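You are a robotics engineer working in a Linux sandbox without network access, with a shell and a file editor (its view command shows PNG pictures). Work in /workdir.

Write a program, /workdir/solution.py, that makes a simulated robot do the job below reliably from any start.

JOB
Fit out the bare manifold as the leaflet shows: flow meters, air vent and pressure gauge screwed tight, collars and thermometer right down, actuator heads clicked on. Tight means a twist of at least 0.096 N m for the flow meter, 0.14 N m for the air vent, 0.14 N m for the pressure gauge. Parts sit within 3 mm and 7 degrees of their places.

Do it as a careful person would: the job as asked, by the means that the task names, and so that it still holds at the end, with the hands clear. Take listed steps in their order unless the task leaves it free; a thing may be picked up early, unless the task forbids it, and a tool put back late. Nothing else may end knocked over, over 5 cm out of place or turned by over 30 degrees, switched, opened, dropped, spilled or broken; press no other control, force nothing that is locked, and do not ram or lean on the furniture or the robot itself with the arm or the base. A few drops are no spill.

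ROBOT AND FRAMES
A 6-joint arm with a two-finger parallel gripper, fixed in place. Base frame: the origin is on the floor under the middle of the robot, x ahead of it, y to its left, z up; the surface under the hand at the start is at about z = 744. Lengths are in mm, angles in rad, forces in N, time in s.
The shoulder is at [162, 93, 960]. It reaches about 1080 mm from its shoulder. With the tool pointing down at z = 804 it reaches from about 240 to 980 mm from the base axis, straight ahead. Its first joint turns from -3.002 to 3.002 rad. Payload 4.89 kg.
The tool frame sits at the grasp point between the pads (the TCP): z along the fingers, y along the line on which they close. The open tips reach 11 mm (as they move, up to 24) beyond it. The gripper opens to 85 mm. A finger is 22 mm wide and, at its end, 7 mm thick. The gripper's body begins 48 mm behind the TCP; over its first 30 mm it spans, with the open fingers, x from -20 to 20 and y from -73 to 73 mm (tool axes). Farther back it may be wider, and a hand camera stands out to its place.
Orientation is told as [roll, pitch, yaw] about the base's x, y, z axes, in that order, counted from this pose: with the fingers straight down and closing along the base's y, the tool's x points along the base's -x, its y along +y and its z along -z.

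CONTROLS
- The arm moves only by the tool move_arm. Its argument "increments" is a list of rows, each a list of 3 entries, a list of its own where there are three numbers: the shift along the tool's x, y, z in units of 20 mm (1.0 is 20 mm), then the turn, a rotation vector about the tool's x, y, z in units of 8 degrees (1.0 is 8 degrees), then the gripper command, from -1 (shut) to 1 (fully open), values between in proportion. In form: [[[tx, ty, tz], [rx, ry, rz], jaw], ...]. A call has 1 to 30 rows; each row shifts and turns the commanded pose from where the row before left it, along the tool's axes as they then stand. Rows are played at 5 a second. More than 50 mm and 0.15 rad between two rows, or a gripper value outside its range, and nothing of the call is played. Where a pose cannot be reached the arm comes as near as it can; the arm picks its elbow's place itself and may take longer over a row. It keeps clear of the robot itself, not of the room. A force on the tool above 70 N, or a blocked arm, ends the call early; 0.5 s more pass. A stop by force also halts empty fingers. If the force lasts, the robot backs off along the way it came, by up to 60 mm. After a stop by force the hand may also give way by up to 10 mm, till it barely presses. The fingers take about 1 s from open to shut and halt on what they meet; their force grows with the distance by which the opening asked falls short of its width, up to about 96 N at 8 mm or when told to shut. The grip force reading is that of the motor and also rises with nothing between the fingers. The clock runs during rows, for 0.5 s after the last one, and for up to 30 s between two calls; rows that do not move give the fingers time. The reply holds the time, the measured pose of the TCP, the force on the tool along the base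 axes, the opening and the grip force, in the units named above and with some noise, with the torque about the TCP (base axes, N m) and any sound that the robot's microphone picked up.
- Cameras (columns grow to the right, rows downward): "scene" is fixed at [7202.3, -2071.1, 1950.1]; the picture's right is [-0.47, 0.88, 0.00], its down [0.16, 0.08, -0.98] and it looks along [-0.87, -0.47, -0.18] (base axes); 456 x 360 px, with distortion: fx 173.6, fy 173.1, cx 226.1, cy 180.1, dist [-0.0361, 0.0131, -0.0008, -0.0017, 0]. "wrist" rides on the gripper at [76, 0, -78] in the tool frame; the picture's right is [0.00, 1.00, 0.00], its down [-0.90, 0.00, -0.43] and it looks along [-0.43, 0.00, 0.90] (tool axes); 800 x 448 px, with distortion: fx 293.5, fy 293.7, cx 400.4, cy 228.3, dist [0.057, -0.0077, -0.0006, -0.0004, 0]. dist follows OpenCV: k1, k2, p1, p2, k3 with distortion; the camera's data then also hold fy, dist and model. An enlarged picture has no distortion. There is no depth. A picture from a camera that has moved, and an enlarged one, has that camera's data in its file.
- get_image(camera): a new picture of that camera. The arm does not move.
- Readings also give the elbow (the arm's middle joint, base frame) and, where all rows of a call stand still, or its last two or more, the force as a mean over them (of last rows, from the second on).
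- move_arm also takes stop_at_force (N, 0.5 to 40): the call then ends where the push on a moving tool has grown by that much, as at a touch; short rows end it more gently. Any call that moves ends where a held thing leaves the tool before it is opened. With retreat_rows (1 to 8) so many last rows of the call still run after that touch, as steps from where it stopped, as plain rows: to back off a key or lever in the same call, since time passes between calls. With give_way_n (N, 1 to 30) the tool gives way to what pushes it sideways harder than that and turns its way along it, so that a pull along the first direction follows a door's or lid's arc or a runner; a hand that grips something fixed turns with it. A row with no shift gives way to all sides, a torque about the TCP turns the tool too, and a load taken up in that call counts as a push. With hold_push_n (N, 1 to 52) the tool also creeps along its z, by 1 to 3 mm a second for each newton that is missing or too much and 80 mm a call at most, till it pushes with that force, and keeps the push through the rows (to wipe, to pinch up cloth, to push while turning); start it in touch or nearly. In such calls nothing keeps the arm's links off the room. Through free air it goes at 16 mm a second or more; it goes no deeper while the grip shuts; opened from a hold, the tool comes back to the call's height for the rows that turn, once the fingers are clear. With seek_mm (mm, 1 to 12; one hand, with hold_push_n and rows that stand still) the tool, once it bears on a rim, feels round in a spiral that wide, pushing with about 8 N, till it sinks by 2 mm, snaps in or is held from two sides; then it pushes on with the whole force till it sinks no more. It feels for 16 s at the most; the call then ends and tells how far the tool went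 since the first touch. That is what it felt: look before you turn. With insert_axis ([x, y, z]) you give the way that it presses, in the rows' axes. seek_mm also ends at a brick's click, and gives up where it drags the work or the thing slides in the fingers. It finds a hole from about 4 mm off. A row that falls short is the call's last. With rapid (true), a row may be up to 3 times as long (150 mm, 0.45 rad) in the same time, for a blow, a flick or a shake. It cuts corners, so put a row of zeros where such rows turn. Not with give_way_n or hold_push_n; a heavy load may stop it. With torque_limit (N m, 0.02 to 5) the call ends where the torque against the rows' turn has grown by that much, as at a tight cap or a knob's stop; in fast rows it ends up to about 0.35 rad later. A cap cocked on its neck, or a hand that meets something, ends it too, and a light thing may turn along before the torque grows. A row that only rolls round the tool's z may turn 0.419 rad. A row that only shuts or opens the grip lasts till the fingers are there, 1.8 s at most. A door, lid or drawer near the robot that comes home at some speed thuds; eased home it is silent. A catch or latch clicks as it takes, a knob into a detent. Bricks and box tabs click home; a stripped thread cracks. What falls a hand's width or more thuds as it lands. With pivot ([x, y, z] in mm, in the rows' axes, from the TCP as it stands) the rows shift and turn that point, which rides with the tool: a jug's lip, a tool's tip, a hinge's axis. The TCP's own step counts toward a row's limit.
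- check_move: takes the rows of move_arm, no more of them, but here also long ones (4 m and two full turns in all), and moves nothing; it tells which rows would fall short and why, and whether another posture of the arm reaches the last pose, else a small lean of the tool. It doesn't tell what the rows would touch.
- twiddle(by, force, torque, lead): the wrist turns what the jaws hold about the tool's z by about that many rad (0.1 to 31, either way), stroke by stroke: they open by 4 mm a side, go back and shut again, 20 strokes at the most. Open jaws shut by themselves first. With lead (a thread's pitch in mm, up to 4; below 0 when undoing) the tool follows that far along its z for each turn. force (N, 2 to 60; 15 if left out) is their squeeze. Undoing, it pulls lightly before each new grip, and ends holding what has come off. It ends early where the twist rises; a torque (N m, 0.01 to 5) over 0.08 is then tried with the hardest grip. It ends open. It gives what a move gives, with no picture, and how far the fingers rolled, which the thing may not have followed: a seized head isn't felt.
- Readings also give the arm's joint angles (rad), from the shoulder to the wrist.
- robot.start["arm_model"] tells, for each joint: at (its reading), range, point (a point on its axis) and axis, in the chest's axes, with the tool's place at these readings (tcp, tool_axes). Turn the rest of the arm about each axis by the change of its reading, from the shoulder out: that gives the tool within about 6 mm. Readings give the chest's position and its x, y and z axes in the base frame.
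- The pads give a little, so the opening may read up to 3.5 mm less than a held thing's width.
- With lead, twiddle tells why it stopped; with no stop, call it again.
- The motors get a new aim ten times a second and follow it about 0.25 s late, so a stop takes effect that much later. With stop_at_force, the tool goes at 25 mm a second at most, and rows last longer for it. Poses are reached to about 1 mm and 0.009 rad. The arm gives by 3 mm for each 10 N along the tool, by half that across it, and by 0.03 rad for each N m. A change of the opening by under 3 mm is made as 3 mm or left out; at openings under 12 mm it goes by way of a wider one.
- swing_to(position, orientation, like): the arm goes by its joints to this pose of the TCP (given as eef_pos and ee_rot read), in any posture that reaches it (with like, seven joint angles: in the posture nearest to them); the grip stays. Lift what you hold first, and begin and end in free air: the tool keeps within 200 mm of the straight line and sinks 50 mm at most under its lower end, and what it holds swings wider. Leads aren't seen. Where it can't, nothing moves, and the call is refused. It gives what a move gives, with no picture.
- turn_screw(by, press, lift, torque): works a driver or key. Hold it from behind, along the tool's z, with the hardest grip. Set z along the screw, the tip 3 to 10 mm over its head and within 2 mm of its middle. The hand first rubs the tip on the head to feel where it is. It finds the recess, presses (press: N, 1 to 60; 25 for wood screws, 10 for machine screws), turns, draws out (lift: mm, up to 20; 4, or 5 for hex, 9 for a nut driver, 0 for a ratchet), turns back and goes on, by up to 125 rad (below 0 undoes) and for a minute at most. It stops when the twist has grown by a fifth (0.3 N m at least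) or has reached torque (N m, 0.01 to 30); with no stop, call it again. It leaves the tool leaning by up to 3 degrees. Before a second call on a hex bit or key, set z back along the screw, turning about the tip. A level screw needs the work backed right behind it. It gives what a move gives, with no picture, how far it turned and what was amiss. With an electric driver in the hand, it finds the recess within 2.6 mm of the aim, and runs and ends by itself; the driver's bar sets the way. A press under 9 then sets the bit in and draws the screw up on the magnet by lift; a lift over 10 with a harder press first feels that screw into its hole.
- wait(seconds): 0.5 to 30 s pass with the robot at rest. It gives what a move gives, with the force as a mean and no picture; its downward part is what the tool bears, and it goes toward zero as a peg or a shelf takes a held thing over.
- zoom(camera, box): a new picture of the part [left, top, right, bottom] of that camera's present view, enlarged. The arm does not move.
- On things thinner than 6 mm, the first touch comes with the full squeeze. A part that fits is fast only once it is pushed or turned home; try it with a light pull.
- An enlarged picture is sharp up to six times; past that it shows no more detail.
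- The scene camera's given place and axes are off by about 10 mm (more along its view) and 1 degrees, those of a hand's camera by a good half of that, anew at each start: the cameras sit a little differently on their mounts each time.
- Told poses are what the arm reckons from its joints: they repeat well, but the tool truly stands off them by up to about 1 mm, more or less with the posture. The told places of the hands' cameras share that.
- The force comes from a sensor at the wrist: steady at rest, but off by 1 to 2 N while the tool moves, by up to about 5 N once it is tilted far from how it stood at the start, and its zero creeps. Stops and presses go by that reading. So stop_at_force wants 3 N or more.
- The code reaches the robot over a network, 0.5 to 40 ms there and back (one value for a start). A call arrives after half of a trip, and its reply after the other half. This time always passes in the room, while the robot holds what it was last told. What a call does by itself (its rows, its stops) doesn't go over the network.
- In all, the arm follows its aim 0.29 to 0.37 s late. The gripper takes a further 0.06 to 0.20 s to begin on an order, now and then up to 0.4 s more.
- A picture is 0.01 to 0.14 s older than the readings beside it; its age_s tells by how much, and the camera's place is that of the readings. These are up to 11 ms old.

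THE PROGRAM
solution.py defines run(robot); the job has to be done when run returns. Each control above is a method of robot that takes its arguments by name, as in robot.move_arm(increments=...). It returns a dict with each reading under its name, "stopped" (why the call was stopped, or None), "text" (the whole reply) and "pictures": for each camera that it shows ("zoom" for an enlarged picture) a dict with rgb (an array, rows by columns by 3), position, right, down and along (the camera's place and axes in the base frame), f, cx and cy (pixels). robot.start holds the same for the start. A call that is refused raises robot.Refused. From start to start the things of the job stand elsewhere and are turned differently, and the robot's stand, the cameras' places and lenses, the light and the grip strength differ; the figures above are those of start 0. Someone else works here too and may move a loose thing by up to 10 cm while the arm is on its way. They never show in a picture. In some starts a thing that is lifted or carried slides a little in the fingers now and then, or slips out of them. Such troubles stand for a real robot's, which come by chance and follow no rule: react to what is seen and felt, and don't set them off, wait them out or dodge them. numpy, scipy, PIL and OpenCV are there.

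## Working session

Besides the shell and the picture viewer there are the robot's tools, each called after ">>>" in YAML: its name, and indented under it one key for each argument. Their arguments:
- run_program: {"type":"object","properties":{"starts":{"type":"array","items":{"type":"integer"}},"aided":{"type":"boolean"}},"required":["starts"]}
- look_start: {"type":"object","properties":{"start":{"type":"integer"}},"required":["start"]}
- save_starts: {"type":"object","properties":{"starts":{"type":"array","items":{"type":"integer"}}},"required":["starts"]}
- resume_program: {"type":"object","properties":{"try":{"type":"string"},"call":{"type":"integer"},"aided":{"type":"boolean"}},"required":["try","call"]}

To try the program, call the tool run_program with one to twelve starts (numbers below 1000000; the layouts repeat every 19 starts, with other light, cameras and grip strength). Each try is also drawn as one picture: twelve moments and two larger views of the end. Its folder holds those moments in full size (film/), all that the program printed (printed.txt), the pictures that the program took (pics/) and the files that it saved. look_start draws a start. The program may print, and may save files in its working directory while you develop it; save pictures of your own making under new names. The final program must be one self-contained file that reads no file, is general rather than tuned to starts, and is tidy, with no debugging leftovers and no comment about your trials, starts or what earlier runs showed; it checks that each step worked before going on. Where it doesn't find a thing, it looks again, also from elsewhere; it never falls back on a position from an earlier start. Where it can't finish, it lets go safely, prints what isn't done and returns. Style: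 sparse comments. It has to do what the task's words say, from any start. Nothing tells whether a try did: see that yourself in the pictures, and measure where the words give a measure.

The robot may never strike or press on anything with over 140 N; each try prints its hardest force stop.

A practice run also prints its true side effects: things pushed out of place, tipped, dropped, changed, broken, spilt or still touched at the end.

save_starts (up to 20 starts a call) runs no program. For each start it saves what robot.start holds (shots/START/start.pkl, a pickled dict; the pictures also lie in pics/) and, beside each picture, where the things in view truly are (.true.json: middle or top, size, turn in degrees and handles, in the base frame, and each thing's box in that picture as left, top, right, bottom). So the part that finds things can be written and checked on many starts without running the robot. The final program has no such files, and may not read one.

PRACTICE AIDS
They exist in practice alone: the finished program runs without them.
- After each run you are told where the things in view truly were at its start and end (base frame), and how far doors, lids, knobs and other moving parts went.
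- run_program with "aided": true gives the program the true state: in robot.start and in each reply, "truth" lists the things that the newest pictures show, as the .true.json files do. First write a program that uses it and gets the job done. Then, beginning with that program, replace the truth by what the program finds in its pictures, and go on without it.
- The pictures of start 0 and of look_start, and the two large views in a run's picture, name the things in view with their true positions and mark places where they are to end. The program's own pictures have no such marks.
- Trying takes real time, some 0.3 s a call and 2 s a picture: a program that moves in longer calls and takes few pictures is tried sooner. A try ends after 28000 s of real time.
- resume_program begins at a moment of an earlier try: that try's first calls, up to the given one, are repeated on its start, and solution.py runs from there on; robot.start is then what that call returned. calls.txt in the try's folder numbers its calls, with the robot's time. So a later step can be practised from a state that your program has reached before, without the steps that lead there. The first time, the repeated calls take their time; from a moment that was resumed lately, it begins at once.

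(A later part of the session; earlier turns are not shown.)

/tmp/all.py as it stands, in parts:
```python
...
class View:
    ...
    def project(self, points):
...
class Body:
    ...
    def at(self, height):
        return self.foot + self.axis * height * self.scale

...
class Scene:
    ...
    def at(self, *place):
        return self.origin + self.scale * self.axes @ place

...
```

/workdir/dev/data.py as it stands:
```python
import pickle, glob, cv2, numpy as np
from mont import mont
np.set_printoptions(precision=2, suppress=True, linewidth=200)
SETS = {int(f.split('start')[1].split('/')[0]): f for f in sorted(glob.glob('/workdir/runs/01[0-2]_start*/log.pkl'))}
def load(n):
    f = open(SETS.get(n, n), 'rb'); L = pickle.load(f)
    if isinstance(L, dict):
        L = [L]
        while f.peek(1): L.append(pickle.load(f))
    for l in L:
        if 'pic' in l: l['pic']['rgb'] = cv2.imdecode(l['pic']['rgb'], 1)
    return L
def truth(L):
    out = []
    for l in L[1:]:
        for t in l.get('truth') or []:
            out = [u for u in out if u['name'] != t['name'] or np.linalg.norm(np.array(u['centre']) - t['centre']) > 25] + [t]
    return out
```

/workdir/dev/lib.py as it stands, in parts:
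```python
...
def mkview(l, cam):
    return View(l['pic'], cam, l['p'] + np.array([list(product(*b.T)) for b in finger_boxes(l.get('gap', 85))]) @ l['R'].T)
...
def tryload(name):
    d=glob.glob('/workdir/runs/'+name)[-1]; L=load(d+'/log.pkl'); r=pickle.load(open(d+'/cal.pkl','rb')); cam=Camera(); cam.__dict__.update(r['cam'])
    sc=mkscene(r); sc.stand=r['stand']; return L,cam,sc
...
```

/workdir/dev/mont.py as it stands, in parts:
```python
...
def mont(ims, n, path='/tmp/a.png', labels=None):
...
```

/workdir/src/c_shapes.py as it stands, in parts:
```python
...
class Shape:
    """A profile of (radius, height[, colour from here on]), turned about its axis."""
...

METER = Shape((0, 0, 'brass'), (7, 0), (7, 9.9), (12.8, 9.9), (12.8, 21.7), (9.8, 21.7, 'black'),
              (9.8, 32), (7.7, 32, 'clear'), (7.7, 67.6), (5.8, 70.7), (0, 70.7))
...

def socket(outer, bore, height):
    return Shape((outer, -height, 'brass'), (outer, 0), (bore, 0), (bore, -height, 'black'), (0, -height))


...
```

```bash
cd /workdir && cat lg dev/ed.py dev/lib.py && ls runs runs/* | head -80 && df -h . | tail -1
```

```text
#!/bin/bash
# lg RUN FROM TO [pattern to drop]
awk -v a=$2 -v b=$3 '$1+0>=a && $1+0<=b' /workdir/runs/$1*/log.txt | grep -v -E "${4:-XXXX}" | sed -e 's/stopped in row/SIR/; s/  */ /g; s/\[ /[/g; s/ cpu .*//; s/stops so far.* N//' | cut -c1-170
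def sub(f,a,b):
    s=open('/workdir/src/'+f).read(); assert s.count(a)==1,(f,a,s.count(a)); open('/workdir/src/'+f,'w').write(s.replace(a,b))
import glob
import os
if os.path.exists("/tmp/a.png"): os.remove("/tmp/a.png")
from data import *
exec(compile(''.join(open(f).read() for f in sorted(glob.glob('/workdir/src/[a-y]_*.py'))), '/tmp/all.py', 'exec'))
open('/tmp/all.py','w').write(''.join(open(f).read() for f in sorted(glob.glob('/workdir/src/[a-y]_*.py'))))
def mkview(l, cam):
    return View(l['pic'], cam, l['p'] + np.array([list(product(*b.T)) for b in finger_boxes(l.get('gap', 85))]) @ l['R'].T)
def draw(view, bodies, crop=None, size=None, mask=False):
    im = view.rgb.copy()
    if mask: im[view.blind > 0, 1] = 160
    M = np.float32([[1, 0, 0], [0, 1, 0]])
    if crop is not None:
        c = view.project(crop[0]); k = size / 2 / (crop[1] * view.focal[0] / length(crop[0] - view.place))
        M = np.float32([[-k, 0, size / 2 + k * c[0]], [0, -k, size / 2 + k * c[1]]])
        im = cv2.warpAffine(im, M, (size, size), flags=cv2.INTER_CUBIC)
    for b in bodies:
        P, T, w = b.seen_from(view)[:3]
        for q, ww in zip(view.project(P) @ M[:, :2].T + M[:, 2], w):
            cv2.circle(im, tuple(np.round(q * 8).astype(int)), 5, (0, 255, 255) if ww > .45 else (255, 0, 255), -1, cv2.LINE_AA, 3)
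    return im
NAMES={'flow meter':METER,'locking collar':COLLAR,'air vent':VENT,'pressure gauge':GAUGE,'dial thermometer':THERMOMETER,'actuator head':HEAD}
SHORT={METER:'M',COLLAR:'C',VENT:'V',GAUGE:'G',THERMOMETER:'T',HEAD:'H'}
def setup(n):
    L=load(n); r=pickle.load(open('/workdir/dev/cal.pkl','rb'))[n]; cam=Camera(); cam.__dict__.update(r['cam']); return L,cam,r
def mkscene(r):
    return Scene([Body(sh,r['o']+r['s']*r['A']@pl,UP,r['s']) for sh,*pl in MOUTHS])

BYNAME={k.name:s for s,k in KINDS.items()}
def tryload(name):
    d=glob.glob('/workdir/runs/'+name)[-1]; L=load(d+'/log.pkl'); r=pickle.load(open(d+'/cal.pkl','rb')); cam=Camera(); cam.__dict__.update(r['cam'])
    sc=mkscene(r); sc.stand=r['stand']; return L,cam,sc
def heldbody(l,s):
    n,f,a=l['held']; return Pose(l['p'],l['R']).carries(Body(BYNAME[n],f,a,s))
def handset(kind=None):
    for name,i,l,c,s in pickle.load(open('/workdir/dev/hand.pkl','rb')):
        if kind in (None,BYNAME[l['held'][0]]):
            cam=Camera(); cam.__dict__.update(c); l['pic']['rgb']=cv2.imdecode(l['pic']['rgb'],1)
            yield name[-2:]+':%d'%i,mkview(l,cam),heldbody(l,s),l['R']
runs:
002_start1
003_start3
005_start0
006_start0
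007_start0
008_start0
009_start6
010_start19
010_start20
010_start21
011_start22
011_start23
011_start24
011_start25
011_start26
011_start27
011_start28
011_start29
011_start30
011_start31
011_start32
011_start33
012_start14
012_start34
012_start35
012_start36
012_start37
012_start4
013_start21
014_start38
014_start40
014_start42
014_start47
014_start48
014_start50
014_start52
014_start53
014_start54
014_start55

runs/002_start1:
pics

runs/003_start3:
calls.txt
film
film.png
pics
printed.txt
solution.py

runs/005_start0:
calls.txt
film
film.png
log.pkl
pics
printed.txt
solution.py

runs/006_start0:
calls.txt
film
film.png
pics
printed.txt
solution.py

runs/007_start0:
calls.txt
film
film.png
pics
printed.txt
solution.py

runs/008_start0:
calls.txt
film
/dev/vda        252G  3.6G   78G   5% /
```

View /workdir/start0/pics/000_wrist.png

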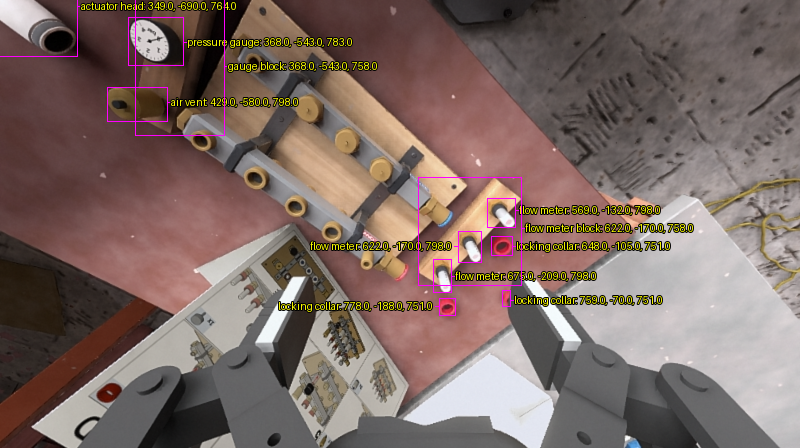

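```bash
cd /workdir && cp -r src src_014 && cd dev && python - <<'E'
from ed import sub
s=open('/workdir/src/c_shapes.py').read()
a=s.index("METER = Shape("); b=s.index("def socket(")
new='''METER = Shape((0, 0, 'brass'), (7, 0), (7, 10.4), (12.6, 10.4), (12.6, 21.4), (10, 21.4, 'black'),
              (10, 33.3), (7.6, 33.3, 'clear'), (7.6, 67.5), (5.3, 70.6), (0, 70.6))
COLLAR = Shape((10.9, 1.2, 'red'), (11.8, 0), (14.7, 0), (14.7, 13.3), (11.6, 13.3), (10.9, 12.5), (10.9, 1.2))
VENT = Shape((0, 0, 'brass'), (6, 0), (6, 9.9), (9.2, 9.9), (9.2, 18), (15.4, 21.8), (15.4, 51.8),
             (16.5, 51.8), (16.5, 58), (4, 59.8, 'black'), (4, 68.6), (0, 68.6))
GAUGE = Shape((0, 0, 'brass'), (5, 0), (5, 9.9), (7, 9.9), (7, 20.3, 'black'), (20.1, 20.3), (20.1, 38.6),
              (18.1, 40.2, 'white'), (0, 40.2))
THERMOMETER = Shape((0, 0, 'grey'), (2, 0), (3.45, 3.4), (3.45, 23.5), (16, 23.5), (16.8, 24.3),
                    (16.8, 35.4), (15.6, 36.4), (15.2, 36.4, 'white'), (0, 36.4))
HEAD = Shape((0, 12, 'black'), (15, 12), (15, 0, 'white'), (18.4, 0), (18.4, 1.2, 'grey'),
             (18.4, 8, 'white'), (19.7, 10.2), (19.7, 44.5), (17.1, 49.2), (7.9, 49.2, 'blue'),
             (7.9, 52.3), (7.1, 53), (0, 53))


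'''
open('/workdir/src/c_shapes.py','w').write(s[:a]+new+s[b:])
E
cat t8.py; cat ent.py; cd ..; grep -n "seen_over" runs/014_start38/log.txt | head -30
```

```text
from lib import *
ims=[];lab=[]
for n,v,b,R in handset(METER):
    f=find_in_hand(b,v,R)
    print(n,agreement([b],[v])[:2,0],agreement([f],[v])[:2,0],(f.middle-b.middle)@R,round(angle(f.axis,b.axis)/DEG,1))
    if n[:2] in('50',) or n in('54:19','55:19','38:19'): ims+=[draw(v,[x],(b.middle,40),500)[:,120:380] for x in (b,f)]; lab+=[n,'fit']
mont(ims[:12],6,labels=lab)
import re,glob,sys,pickle
for f in sorted(glob.glob('/workdir/runs/%s*/log.txt'%sys.argv[1])):
    s=pickle.load(open(f.replace('log.txt','cal.pkl'),'rb'))['s']
    L=open(f).read().split('\n'); part=None; z=None; out=[]
    for i,l in enumerate(L):
        m=re.search(r'> fit_part \[(.*) (\d)\]',l)
        if m: part=m.group(1).split()[-1]
        m=re.search(r'mv .*?\[([-\d., ]+)\]',l)
        if m: z=float(m.group(1).split(',')[2])
        if '> enter' in l and part in sys.argv[2:]:
            sunk=dict(meter=9.9,vent=9.9,gauge=9.9,thermometer=23.5,head=9,collar=-11.8+66)[part]
            seat=z-sunk*s-14; t=part[0]
            for k in L[i+1:i+5]:
                if 'stop_a' in k or 'seek_m' in k:
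                    t+=' %s%.1f'%('s' if 'seek_m' in k else '',float(re.search(r'mv .*?\[([-\d., ]+)\]',k).group(1).split(',')[2])-seat)
                    if 'seek_m' in k: t+=re.search(r'touch: (\[.*?\])',k).group(1).replace(' ','')+k.split('stopped in row 4:')[-1][:22] if 'touch:' in k else '?'
                else: break
            out.append(t)
    print(f.split('/')[3],' | '.join(out))
89: 102  144.4 < seen_over 1.14 cpu 0.0
175: 178  253.8 < seen_over 1.62 cpu 0.0
262: 255  366.4 < seen_over 1.90 cpu 0.0
289: 282  408.1 < seen_over 0.48 cpu 0.0
317: 310  448.1 < seen_over 1.71 cpu 0.0
347: 340  491.4 < seen_over 1.66 cpu 0.0
425: 410  587.6 < seen_over 0.05 cpu 0.0
473: 455  661.9 < seen_over 1.10 cpu 0.0
525: 510  748.4 < seen_over 1.61 cpu 0.0
559: 544  796.4 < seen_over 3.96 cpu 0.0
564: 552  803.1 < seen_over 3.90 cpu 0.0
584: 572  828.2 < seen_over 0.30 cpu 0.0
594: 580  839.1 < seen_over 0.81 cpu 0.0
626: 612  888.3 < seen_over 0.39 cpu 0.0
658: 644  937.8 < seen_over 0.06 cpu 0.0
```

```bash
cd /workdir && cat runs/014_start48/printed.txt | head -30; grep -n "enter" runs/014_start48/log.txt | head
```

```text
83 enter the part does not go in
150 enter the part does not go in
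161 enter the part does not go in
375 fit_part the part does not sit right
Stopped: the part does not sit right
Not done: flow meter, flow meter, collar, collar, collar, air vent, pressure gauge, thermometer, actuator head, actuator head, actuator head
fitted 1 cpu 46 MB 264
59:  77  102.0 > enter 
66:  83  127.0 !! enter the part does not go in
73:  88  130.9 > enter 
133: 144  246.3 > enter 
140: 150  267.5 !! enter the part does not go in
147: 155  271.3 > enter 
154: 161  307.1 !! enter the part does not go in
```

```bash
cd /workdir && sed -n '50,80p;125,175p' runs/014_start48/log.txt | sed -e 's/stopped in row/SIR/; s/  */ /g; s/\[ /[/g; s/ cpu .*//' | cut -c1-330
```

```text
 68 83.8 mv 8 [770.4, -220.1, 869.0] q6 0.06 F [0.2 -0.4 0.2] Tz 0.01 gap 35.2 0
 70 87.8 pic 18
 71 87.8 mv 15 stop_a=7 [770.2, -220.4, 814.2] q6 0.06 F [0.1 -0.1 0.5] Tz 0.01 gap 35.2 0
 72 91.5 mv 1 [770.2, -220.4, 814.2] q6 0.06 F [0.1 0.2 0.4] Tz 0.01 gap 19.1 65
 73 93.0 mv 6 [770.1, -220.4, 854.4] q6 0.06 F [0.5 -0.1 -0.2] Tz -0.01 gap 19.1 66
 73 94.8 > bring 
 75 94.8 mv 27 [642.8, -400.0, 916.2] q6 -2.79 F [0.2 -0.1 0.3] Tz 0.01 gap 19.1 66
 77 102.0 pic 19
 77 102.0 < find_in_hand <meter [643.1 -400.7 903.6] lean 0 az -86 s0.40 err [0.1 0.3 0.6] tilt 0>
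 77 102.0 > enter 
 78 102.0 mv 15 stop_a=5 [642.7, -400.2, 899.4] q6 -2.79 F [-1.4 1.1 -0.2] Tz 0.0 gap 19.1 66 SIR 12: FORCE
 79 105.1 mv 4 hold_p=9 seek_m=4 [638.8, -397.2, 898.7] q6 -2.78 F [1.3 -0.7 0.6] Tz 0.03 gap 19.1 66 the tool went since the first touch: [-3.9, 3.0, -1.6] SIR 4: it sank and bears again, or is held from two sides
 80 109.7 mv 6 stop_a=5 [638.8, -397.2, 898.7] q6 -2.78 F [0.5 -0.6 0.3] Tz 0.03 gap 19.1 66 SIR 3: FORCE
 81 110.9 mv 4 hold_p=9 seek_m=4 [636.9, -397.6, 899.5] q6 -2.78 F [-2.4 0.1 3.8] Tz 0.02 gap 19.6 66 the tool went since the first touch: [-1.9, -0.6, 0.8] stops so far: 1, the hardest at 70 N SIR 4: the force on the tool passed its limit at 70 N (the readings are from after the stop)
 82 120.1 mv 7 stop_a=5 [637.1, -397.5, 899.4] q6 -2.78 F [0.3 -0.2 1.7] Tz 0.03 gap 19.6 66 stops so far: 1, the hardest at 70 N SIR 3: FORCE
 83 121.3 mv 4 hold_p=9 seek_m=4 [636.6, -397.3, 899.4] q6 -2.77 F [1.8 -0.4 0.9] Tz 0.04 gap 19.6 66 the tool went since the first touch: [-0.4, 0.3, 0.0] stops so far: 1, the hardest at 70 N SIR 4: it sank and bears again, or is held from two sides
 83 127.0 !! enter the part does not go in
 83 127.0 > recover 
 84 127.0 mv 5 [636.0, -397.8, 924.3] q6 -2.78 F [-0.5 -0.2 0. ] Tz 0.02 gap 19.6 66 stops so far: 1, the hardest at 70 N
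 84 128.6 > bring 
 86 128.6 mv 3 [642.6, -400.0, 916.2] q6 -2.79 F [0. 0.3 -0.3] Tz 0.0 gap 19.6 66 stops so far: 1, the hardest at 70 N
 88 130.9 pic 20
 88 130.9 < find_in_hand <meter [643.2 -401.5 902.6] lean 1 az -77 s0.23 err [0.2 1.5 -0.4] tilt 7>
 88 130.9 > enter 
 89 130.9 mv 16 stop_a=5 [641.9, -399.8, 899.0] q6 -2.79 F [-3.1 0.3 -2.1] Tz 0.01 gap 19.6 66 stops so far: 1, the hardest at 70 N SIR 12: FORCE
 90 134.1 mv 4 hold_p=9 seek_m=4 [641.8, -398.5, 897.7] q6 -2.80 F [-24.8 13.9 10.7] Tz -0.02 gap 19.1 66 the tool went since the first touch: [-0.2, 1.3, -1.1] stops so far: 1, the hardest at 70 N
 91 151.4 mv 3 [641.7, -398.5, 897.7] q6 -2.80 F [-12.8 5.3 4.7] Tz -0.03 gap 19.1 66 stops so far: 1, the hardest at 70 N
 92 152.6 mv 2 [641.7, -398.5, 897.7] q6 -2.80 F [-6.6 2. 2.6] Tz -0.03 gap 19.1 66 stops so far: 1, the hardest at 70 N
 93 153.7 mv 2 [641.7, -398.5, 897.7] q6 -2.80 F [-2. 2.4 1.4] Tz -0.02 gap 19.1 66 stops so far: 1, the hardest at 70 N
 94 154.7 mv 1 [641.5, -399.3, 898.0] q6 -2.80 F [0.1 -0.3 0.4] Tz 0.0 gap 30.8 0 stops so far: 1, the hardest at 70 N
 95 156.0 mv 1 [641.5, -399.3, 898.1] q6 -2.79 F [0.1 -0.3 0.5] Tz -0.01 gap 30.8 0 stops so far: 1, the hardest at 70 N
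 137 232.1 pic 24
 138 232.1 mv 15 stop_a=7 [652.0, -172.3, 815.4] q6 0.02 F [1.8 0.6 0. ] Tz 0.0 gap 35.6 0 stops so far: 1, the hardest at 70 N
 139 235.8 mv 1 [652.0, -172.3, 815.4] q6 0.02 F [2.2 0.6 0.5] Tz 0.0 gap 19.1 65 stops so far: 1, the hardest at 70 N
 140 237.5 mv 6 [652.0, -172.2, 854.9] q6 0.02 F [1.4 1.1 -0.8] Tz -0.02 gap 19.1 66 stops so far: 1, the hardest at 70 N
 140 239.3 > bring 
 142 239.3 mv 26 [609.6, -439.8, 916.7] q6 -2.62 F [1.6 0.9 -0.4] Tz 0.02 gap 19.1 66 stops so far: 1, the hardest at 70 N
 144 246.3 pic 25
 144 246.3 < find_in_hand <meter [609.6 -440.3 903.5] lean 1 az -80 s0.42 err [-0.4 -0.3 0.5] tilt 0>
 144 246.3 > enter 
 145 246.3 mv 16 stop_a=5 [609.2, -439.4, 898.9] q6 -2.62 F [0.2 -0.6 0.7] Tz 0.0 gap 19.1 66 stops so far: 1, the hardest at 70 N SIR 12: FORCE
 146 249.4 mv 4 hold_p=9 seek_m=4 [609.1, -439.4, 898.9] q6 -2.62 F [1.5 -0.9 0.4] Tz 0.01 gap 19.1 66 the tool went since the first touch: [0.0, 0.0, 0.0] stops so far: 1, the hardest at 70 N SIR 4: it sank and bears again, or is held from two sides
 147 254.6 mv 6 stop_a=5 [609.1, -439.4, 898.9] q6 -2.62 F [0.7 -0.8 0.6] Tz 0.0 gap 19.1 66 stops so far: 1, the hardest at 70 N SIR 4: FORCE
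 148 255.9 mv 4 hold_p=9 seek_m=4 [609.2, -439.4, 898.9] q6 -2.62 F [-0.7 0.9 1.6] Tz 0.0 gap 19.1 66 the tool went since the first touch: [0.0, 0.0, 0.0] stops so far: 1, the hardest at 70 N SIR 4: it sank and bears again, or is held from two sides
 149 261.2 mv 6 stop_a=5 [609.1, -439.4, 898.9] q6 -2.62 F [0.4 -0.4 0.8] Tz 0.01 gap 19.1 66 stops so far: 1, the hardest at 70 N SIR 3: FORCE
 150 262.4 mv 4 hold_p=9 seek_m=4 [609.1, -439.3, 898.9] q6 -2.62 F [1.7 -0.9 0.6] Tz -0.01 gap 19.1 66 the tool went since the first touch: [0.0, 0.0, 0.0] stops so far: 1, the hardest at 70 N SIR 4: it sank and bears again, or is held from two sides
 150 267.5 !! enter the part does not go in
 150 267.5 > recover 
 151 267.5 mv 5 [608.3, -438.7, 924.2] q6 -2.62 F [0.3 -0.2 -0.5] Tz -0.01 gap 19.1 66 stops so far: 1, the hardest at 70 N
 151 269.1 > bring 
 153 269.1 mv 2 [609.9, -440.5, 915.8] q6 -2.62 F [0.3 -0.1 -0.2] Tz 0.0 gap 19.1 66 stops so far: 1, the hardest at 70 N
 155 271.3 pic 26
 155 271.3 < find_in_hand <meter [610.2 -441.1 902.6] lean 1 az -72 s0.41 err [0.2 -0.1 0.6] tilt 1>
 155 271.3 > enter 
 156 271.3 mv 15 stop_a=5 [609.5, -439.7, 898.8] q6 -2.62 F [-4.1 3.2 -3.8] Tz 0.01 gap 19.1 66 stops so far: 1, the hardest at 70 N SIR 11: FORCE
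 157 274.1 mv 4 hold_p=9 seek_m=4 [608.3, -439.4, 899.1] q6 -2.62 F [0.4 -0.1 -0.2] Tz 0.0 gap 19.1 66 the tool went since the first touch: [-1.3, 0.6, 0.1] stops so far: 1, the hardest at 70 N SIR 4: it sank and bears again, or is held from two sides
 158 280.4 mv 6 stop_a=5 [608.3, -439.3, 899.1] q6 -2.62 F [-0.2 0.1 0.5] Tz 0.01 gap 19.1 66 stops so far: 1, the hardest at 70 N SIR 3: FORCE
 159 281.6 mv 4 hold_p=9 seek_m=4 [609.3, -438.8, 898.8] q6 -2.62 F [-0.5 -0.5 1.1] Tz 0.01 gap 19.1 66 the tool went since the first touch: [0.9, 0.5, 0.0] stops so far: 1, the hardest at 70 N SIR 4: it sank and bears again, or is held from two sides
 160 288.6 mv 6 stop_a=5 [609.3, -438.8, 898.8] q6 -2.62 F [0.1 -0.3 0.5] Tz 0.0 gap 19.1 66 stops so far: 1, the hardest at 70 N SIR 3: FORCE
 161 289.8 mv 4 hold_p=9 seek_m=4 [608.7, -438.9, 899.0] q6 -2.64 F [-4.9 2.6 11.3] Tz -0.01 gap 19.1 66 the tool went since the first touch: [-0.8, 0.0, 0.1] stops so far: 1, the hardest at 70 N
 161 307.1 !! enter the part does not go in
 161 307.1 > recover 
 162 307.1 mv 5 [610.0, -439.5, 919.4] q6 -2.64 F [-0.2 -0.3 -0.1] Tz -0.01 gap 19.1 65 stops so far: 1, the hardest at 70 N
 163 308.7 mv 2 [608.7, -438.8, 924.4] q6 -2.64 F [-0.1 0.2 -0.2] Tz -0.01 gap 19.1 66 stops so far: 1, the hardest at 70 N
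 163 309.7 > lay_down 
 165 309.7 mv 30 [380.0, -524.2, 898.8] q6 0.15 F [-1. -2.2 2.4] Tz 0.22 gap 19.1 66 stops so far: 1, the hardest at 70 N
 166 316.6 mv 18 [281.3, -560.9, 808.8] q6 1.35 F [-1.3 -2.7 3.8] Tz 0.36 gap 19.1 66 stops so far: 1, the hardest at 70 N
 167 320.9 mv 15 stop_a=4 [280.3, -560.0, 784.5] q6 1.36 F [-1.4 -2.4 3.8] Tz 0.34 gap 19.1 66 stops so far: 1, the hardest at 70 N SIR 15: FORCE
 168 324.4 mv 1 [280.3, -560.0, 784.5] q6 1.36 F [-1.2 -2.4 3.8] Tz 0.33 gap 30.8 0 stops so far: 1, the hardest at 70 N
 169 325.5 mv 6 [230.9, -557.6, 826.0] q6 1.23 F [-1.4 -2.9 3.5] Tz 0.38 gap 30.8 0 stops so far: 1, the hardest at 70 N
 171 327.3 mv 17 [290.9, -559.9, 935.5] q6 0.41 F [0. 0.2 0. ] Tz -0.02 gap 30.8 0 stops so far: 1, the hardest at 70 N
 173 332.5 pic 27
 175 332.5 mv 11 [322.5, -578.7, 929.8] q6 -0.78 F [0.1 0.3 0.4] Tz -0.01 gap 30.8 0 stops so far: 1, the hardest at 70 N
 177 336.5 pic 28
 177 336.5 < inspect [None [V27 V28]]
 177 336.5 > search [flow meter [290.5 -559.9 776.2]]
 178 336.5 mv 1 [322.4, -578.7, 929.7] q6 -0.78 F [-0.1 0.1 0.2] Tz -0.01 gap 84.7 0 stops so far: 1, the hardest at 70 N
 180 338.4 mv 14 [322.2, -518.9, 1026.9] q6 0.96 F [0.2 0.3 -0.2] Tz -0.02 gap 84.7 0 stops so far: 1, the hardest at 70 N
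 182 342.9 pic 29
 184 342.9 mv 11 [330.7, -654.7, 1012.2] q6 -0.16 F [0. 1. 0.] Tz 0.0 gap 84.7 0 stops so far: 1, the hardest at 70 N
 186 346.9 pic 30
 188 346.9 mv 11 [239.5, -552.6, 1026.4] q6 -1.45 F [-0.3 -0.9 1. ] Tz 0.05 gap 84.7 0 stops so far: 1, the hardest at 70 N
```

```bash
cd /workdir/dev && python ent.py 014 meter vent gauge
```

```text
014_start38 m 5.2 | m 5.3 | m 4.2 | v 4.4 | g 5.0
014_start40 m 4.9 | m 5.5 | m 5.6 | v 5.2 | g 5.0
014_start42 m 4.5 | m 5.2 | m 5.8 | v 4.4 | g 4.9
014_start47 m 4.9 | m 4.3 | m 5.6 | v 3.2 | g 4.5
014_start48 m 6.8 s6.1[-3.9,3.0,-1.6] it sank and bears aga 6.1 s6.9[-1.9,-0.6,0.8] the force on the tool | m 6.4 s5.1[-0.2,1.3,-1.1]  90  134.1       mv 4 | m 5.8 s5.8[0.0,0.0,0.0] it sank and bears aga 5.8 s5.8[0.0,0.0,0.0] it sank and bears aga | m 6.6 s6.9[-1.3,0.6,0.1] it sank and bears aga 6.9 s6.6[0.9,0.5,0.0] it sank and bears aga
014_start50 m 4.9 | m 4.3 | m 5.3 | v 4.2 | g 4.0
014_start52 m 8.9 s5.3[0.0,0.5,-3.6] it sank and bears aga | m 4.7 | m 5.1 | v 5.3 | g 4.9
014_start53 m 4.7 | m 5.3 | m 5.3
014_start54 m 4.9 | m 5.1 | m 7.6 s3.2[0.0,0.2,-0.2] 210  300.8       mv 4 | v 3.1 | g 6.9 s3.3[0.0,0.1,0.0] it sank and bears aga
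014_start55 m 9.0 s4.0[0.0,0.6,-4.2] it sank and bears aga | m 4.5 | m 8.3 s3.5[0.2,0.0,-0.5] 200  302.3       mv 4 | v 3.6 | g 9.1 s4.2[0.1,0.9,-4.6] it sank and bears aga
```

```bash
cd /workdir && for r in 53 55; do echo == $r; head -3 runs/014_start$r/printed.txt; n=$(head -1 runs/014_start$r/printed.txt | cut -d' ' -f1); ./lg 014_start$r $((n-9)) $((n+3)); done; grep -l "left the" runs/*/log.txt; ls runs/014_start53; grep -h -i -o "heard[^\"]*" runs/*/log.txt | cut -c1-40 | sort | uniq -c | sort -rn | head
```

```text
== 53
297 bring stopped in row 19: the held thing left the tool; t
1622 fit_part the part is nowhere to be seen
Stopped: the part is nowhere to be seen
 288 399.9 pic 32
 288 399.9 < inspect [<collar [773.3 13.4 738.9] lean 0 az -152 s0.80 err [0.3 -0.6 -0.1] tilt 0> [V31 V32]]
 288 399.9 > pick 
 290 399.9 mv 8 [773.0, 13.3, 813.0] q6 0.07 F [0.2 0.2 -0.7] Tz 0.02 gap 49.2 0
 292 403.8 pic 33
 293 403.8 mv 15 stop_a=7 [773.3, 13.2, 758.8] q6 0.07 F [1.2 -0.1 -0.2] Tz 0.02 gap 49.2 0
 294 407.4 mv 1 [773.3, 13.2, 758.9] q6 0.07 F [1. -0.1 -0.2] Tz 0.03 gap 32.3 30
 295 409.4 mv 6 [773.0, 13.1, 798.6] q6 0.07 F [0.4 0.1 -1.3] Tz 0.0 gap 32.3 30
 295 411.2 > bring 
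 297 411.2 mv 22 [714.7, -309.6, 972.1] q6 -0.72 F [0.3 0.1 -0.6] Tz 0.02 gap 28.4 0 heard: thud, thud SIR 19: the held thing left the tool
 297 415.5 !! bring SIR 19: the held thing left the tool; the commanded pose is now the measured one
 297 415.5 > recover 
 298 415.5 mv 1 [714.6, -310.0, 972.2] q6 -0.72 F [0.8 -0.5 -0.4] Tz 0.02 gap 28.4 0
 299 416.3 mv 6 [714.4, -309.4, 1037.6] q6 -0.72 F [0.7 0.2 -1.1] Tz 0.01 gap 28.4 0
== 55
335 pick stopped in row 6: the held thing left the tool; th
558 pick the part is no longer where it was
The manifold is fitted out.
 326 498.6 mv 11 [799.7, -253.4, 903.7] q6 -0.75 F [-1.4 -0.1 -4.4] Tz -0.02 gap 39.6 0
 328 502.5 pic 42
 328 502.5 < inspect [<collar [763.1 -263.6 749.2] lean 0 az -144 s0.79 err [0.1 -1.6 0.2] tilt 0> [V41 V42]]
 328 502.5 > pick 
 330 502.5 mv 4 [762.7, -263.3, 823.5] q6 -0.73 F [-0.3 0.1 -4.5] Tz 0.01 gap 48.8 0
 332 505.7 pic 43
 333 505.7 mv 15 stop_a=7 [763.2, -263.6, 769.0] q6 -0.73 F [-0.3 -0.1 -3.8] Tz 0.0 gap 48.8 0
 334 509.4 mv 1 [763.1, -263.6, 769.1] q6 -0.73 F [-0.4 -0.1 -3.8] Tz 0.01 gap 31.9 22
 335 511.5 mv 6 [763.2, -263.7, 809.6] q6 -0.73 F [-1. -0.3 -5.8] Tz 0.0 gap 27.5 0 SIR 6: the held thing left the tool
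 335 513.2 !! pick SIR 6: the held thing left the tool; the commanded pose is now the measured one
 335 513.2 > recover 
 336 513.2 mv 1 [763.2, -263.7, 809.4] q6 -0.73 F [-0.9 -0.2 -5.5] Tz -0.01 gap 27.5 0
 337 514.1 mv 6 [763.0, -263.3, 874.4] q6 -0.73 F [-1.2 -0.5 -4.2] Tz -0.01 gap 27.5 0
 337 515.9 > search [collar [763.2 -263.7 809.6]]
 338 515.9 mv 1 [763.0, -263.3, 874.4] q6 -0.73 F [-0.9 -0.4 -4.5] Tz -0.01 gap 85.1 0
runs/014_start38/log.txt
runs/014_start53/log.txt
runs/014_start55/log.txt
cal.pkl
calls.txt
film
film.png
log.pkl
log.txt
pics
printed.txt
solution.py
     20 heard: snap
      1 heard: thud, thud stopped in row 19: the
      1 heard: snap stops so far: 1, the hardest
      1 heard: snap stopped in row 9: FORCE
```

```bash
cd /workdir && for r in 50 52; do echo == $r; head -2 runs/014_start$r/printed.txt; n=$(grep -m1 "cannot be" runs/014_start$r/printed.txt | cut -d' ' -f1); ./lg 014_start$r $((n-340)) $n short | tail -5;  ./lg 014_start$r $((n-300)) $n | grep short | cut -d' ' -f4- | cut -c1-150 | sed 's/[0-9]\+/N/g' | sort | uniq -c | sort -rn | head -3; done; grep -m3 short runs/014_start50/log.txt
```

```text
== 50
799 pick the part cannot be reached
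1059 pick the part cannot be reached
 549 796.9 pic 68
 549 796.9 < inspect [<head [129.3 -569.2 769.7] lean 89 az 179 s0.70 err [0.3 0.8 -0.3] tilt 90> [V67 V68]]
 549 796.9 > pick 
 799 796.9 !! pick the part cannot be reached
 799 796.9 > recover 
    113 short row N, N, N, N (row N: the arm would meet the robot's body; short by N.N mm and N.N rad; no clear posture reaches the last pose from here; it
     68 short row N, N, N, N, N (row N: the arm would meet the robot's body; short by N.N mm and N.N rad; no clear posture reaches the last pose from here;
     29 short row N, N, N, N, N (row N: the arm would meet the robot's body; short by N.N mm and N.N rad; no clear posture reaches the last pose from here; 
== 52
872 pick the part cannot be reached
1132 pick the part cannot be reached
 623 926.1 pic 73
 623 926.1 < inspect [<head [216.9 -505.5 768.6] lean 90 az 156 s0.67 err [-0.1 -0.5 0.6] tilt 90> [V72 V73]]
 623 926.1 > pick 
 872 926.1 !! pick the part cannot be reached
 872 926.1 > recover 
     73 short row N, N, N, N (row N: the arm would meet the robot's body; short by N.N mm and N.N rad; no clear posture reaches the last pose from here; it
     51 short row N, N, N, N (row N: the arm would meet the robot's body; short by N.N mm and N.N rad; no clear posture reaches the last pose from here; i
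     19 short row N, N, N, N, N (row N: the arm would meet the robot's body; short by N.N mm and N.N rad; no clear posture reaches the last pose from her
 550  796.9       short row 3, 4, 5, 6 (row 3: the arm would meet the robot's body; short by 23.0 mm and 0.401 rad; no clear posture reaches the last pose from here; it does 
 551  796.9       short row 3, 4, 5, 6, 7 (row 3: the arm would meet the robot's body; short by 17.0 mm and 0.489 rad; no clear posture reaches the last pose from here; it do
 552  796.9       short row 4, 5, 6, 7, 8 (row 4: the arm would meet the robot's body; short by 14.0 mm and 0.436 rad; no clear posture reaches the last pose from here; it do
```

```bash
cd /workdir && ls runs/014_start50/film; cat dev/data.py dev/mont.py | head -60
```

```text
00_0s.png
01_36s.png
02_94s.png
03_141s.png
04_196s.png
05_273s.png
06_376s.png
07_517s.png
08_712s.png
09_834s.png
10_977s.png
11_1097s.png
import pickle, glob, cv2, numpy as np
from mont import mont
np.set_printoptions(precision=2, suppress=True, linewidth=200)
SETS = {int(f.split('start')[1].split('/')[0]): f for f in sorted(glob.glob('/workdir/runs/01[0-2]_start*/log.pkl'))}
def load(n):
    f = open(SETS.get(n, n), 'rb'); L = pickle.load(f)
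    if isinstance(L, dict):
        L = [L]
        while f.peek(1): L.append(pickle.load(f))
    for l in L:
        if 'pic' in l: l['pic']['rgb'] = cv2.imdecode(l['pic']['rgb'], 1)
    return L
def truth(L):
    out = []
    for l in L[1:]:
        for t in l.get('truth') or []:
            out = [u for u in out if u['name'] != t['name'] or np.linalg.norm(np.array(u['centre']) - t['centre']) > 25] + [t]
    return out
import cv2, numpy as np
def mont(ims, n, path='/tmp/a.png', labels=None):
    ims=[np.ascontiguousarray(i).copy() for i in ims]
    if labels is not None:
        for i,l in zip(ims,labels): cv2.putText(i,str(l),(5,20),0,0.6,(0,255,0),2)
    h=max(i.shape[0] for i in ims); w=max(i.shape[1] for i in ims)
    ims=[np.pad(i,((0,h-i.shape[0]),(0,w-i.shape[1]),(0,0))) for i in ims]
    while len(ims)%n: ims.append(np.zeros_like(ims[0]))
    cv2.imwrite(path,np.vstack([np.hstack(ims[i:i+n]) for i in range(0,len(ims),n)])[:,:,::-1])
```

```bash
cd /workdir/dev && cat > t12.py <<'E'
from lib import *
L,cam,sc=tryload('014_start53')
boxes=[((-176,-17,66),(143,17,101)),((-176,-113.5,40),(143,-79,75))]
for x in(-83,83): boxes+=[((x-7,-17,18),(x+7,17,104)),((x-7,-113,18),(x+7,-79,78)),((x-10,-140,18),(x+10,45,22))]
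for x in(-53,0,53): boxes+=[((x-10,-10,46),(x+10,10,66)),((x-10,-106,20),(x+10,-86,40))]
ims=[]
for i in (7,9,11):
    v=mkview(L[i],cam); im=v.rgb.copy(); print(im.shape)
    for lo,hi in boxes:
        C=np.array(list(product(*zip(lo,hi)))); P=v.project(np.array([sc.at(*c) for c in C]))
        for a,b in combinations(range(8),2):
            if (C[a]!=C[b]).sum()==1: cv2.line(im,tuple(np.int32(P[a])),tuple(np.int32(P[b])),(0,255,255),1)
    ims+=[v.rgb,im]
mont(ims,2)
E
python t12.py
```

```text
(448, 800, 3)
(448, 800, 3)
(448, 800, 3)
```

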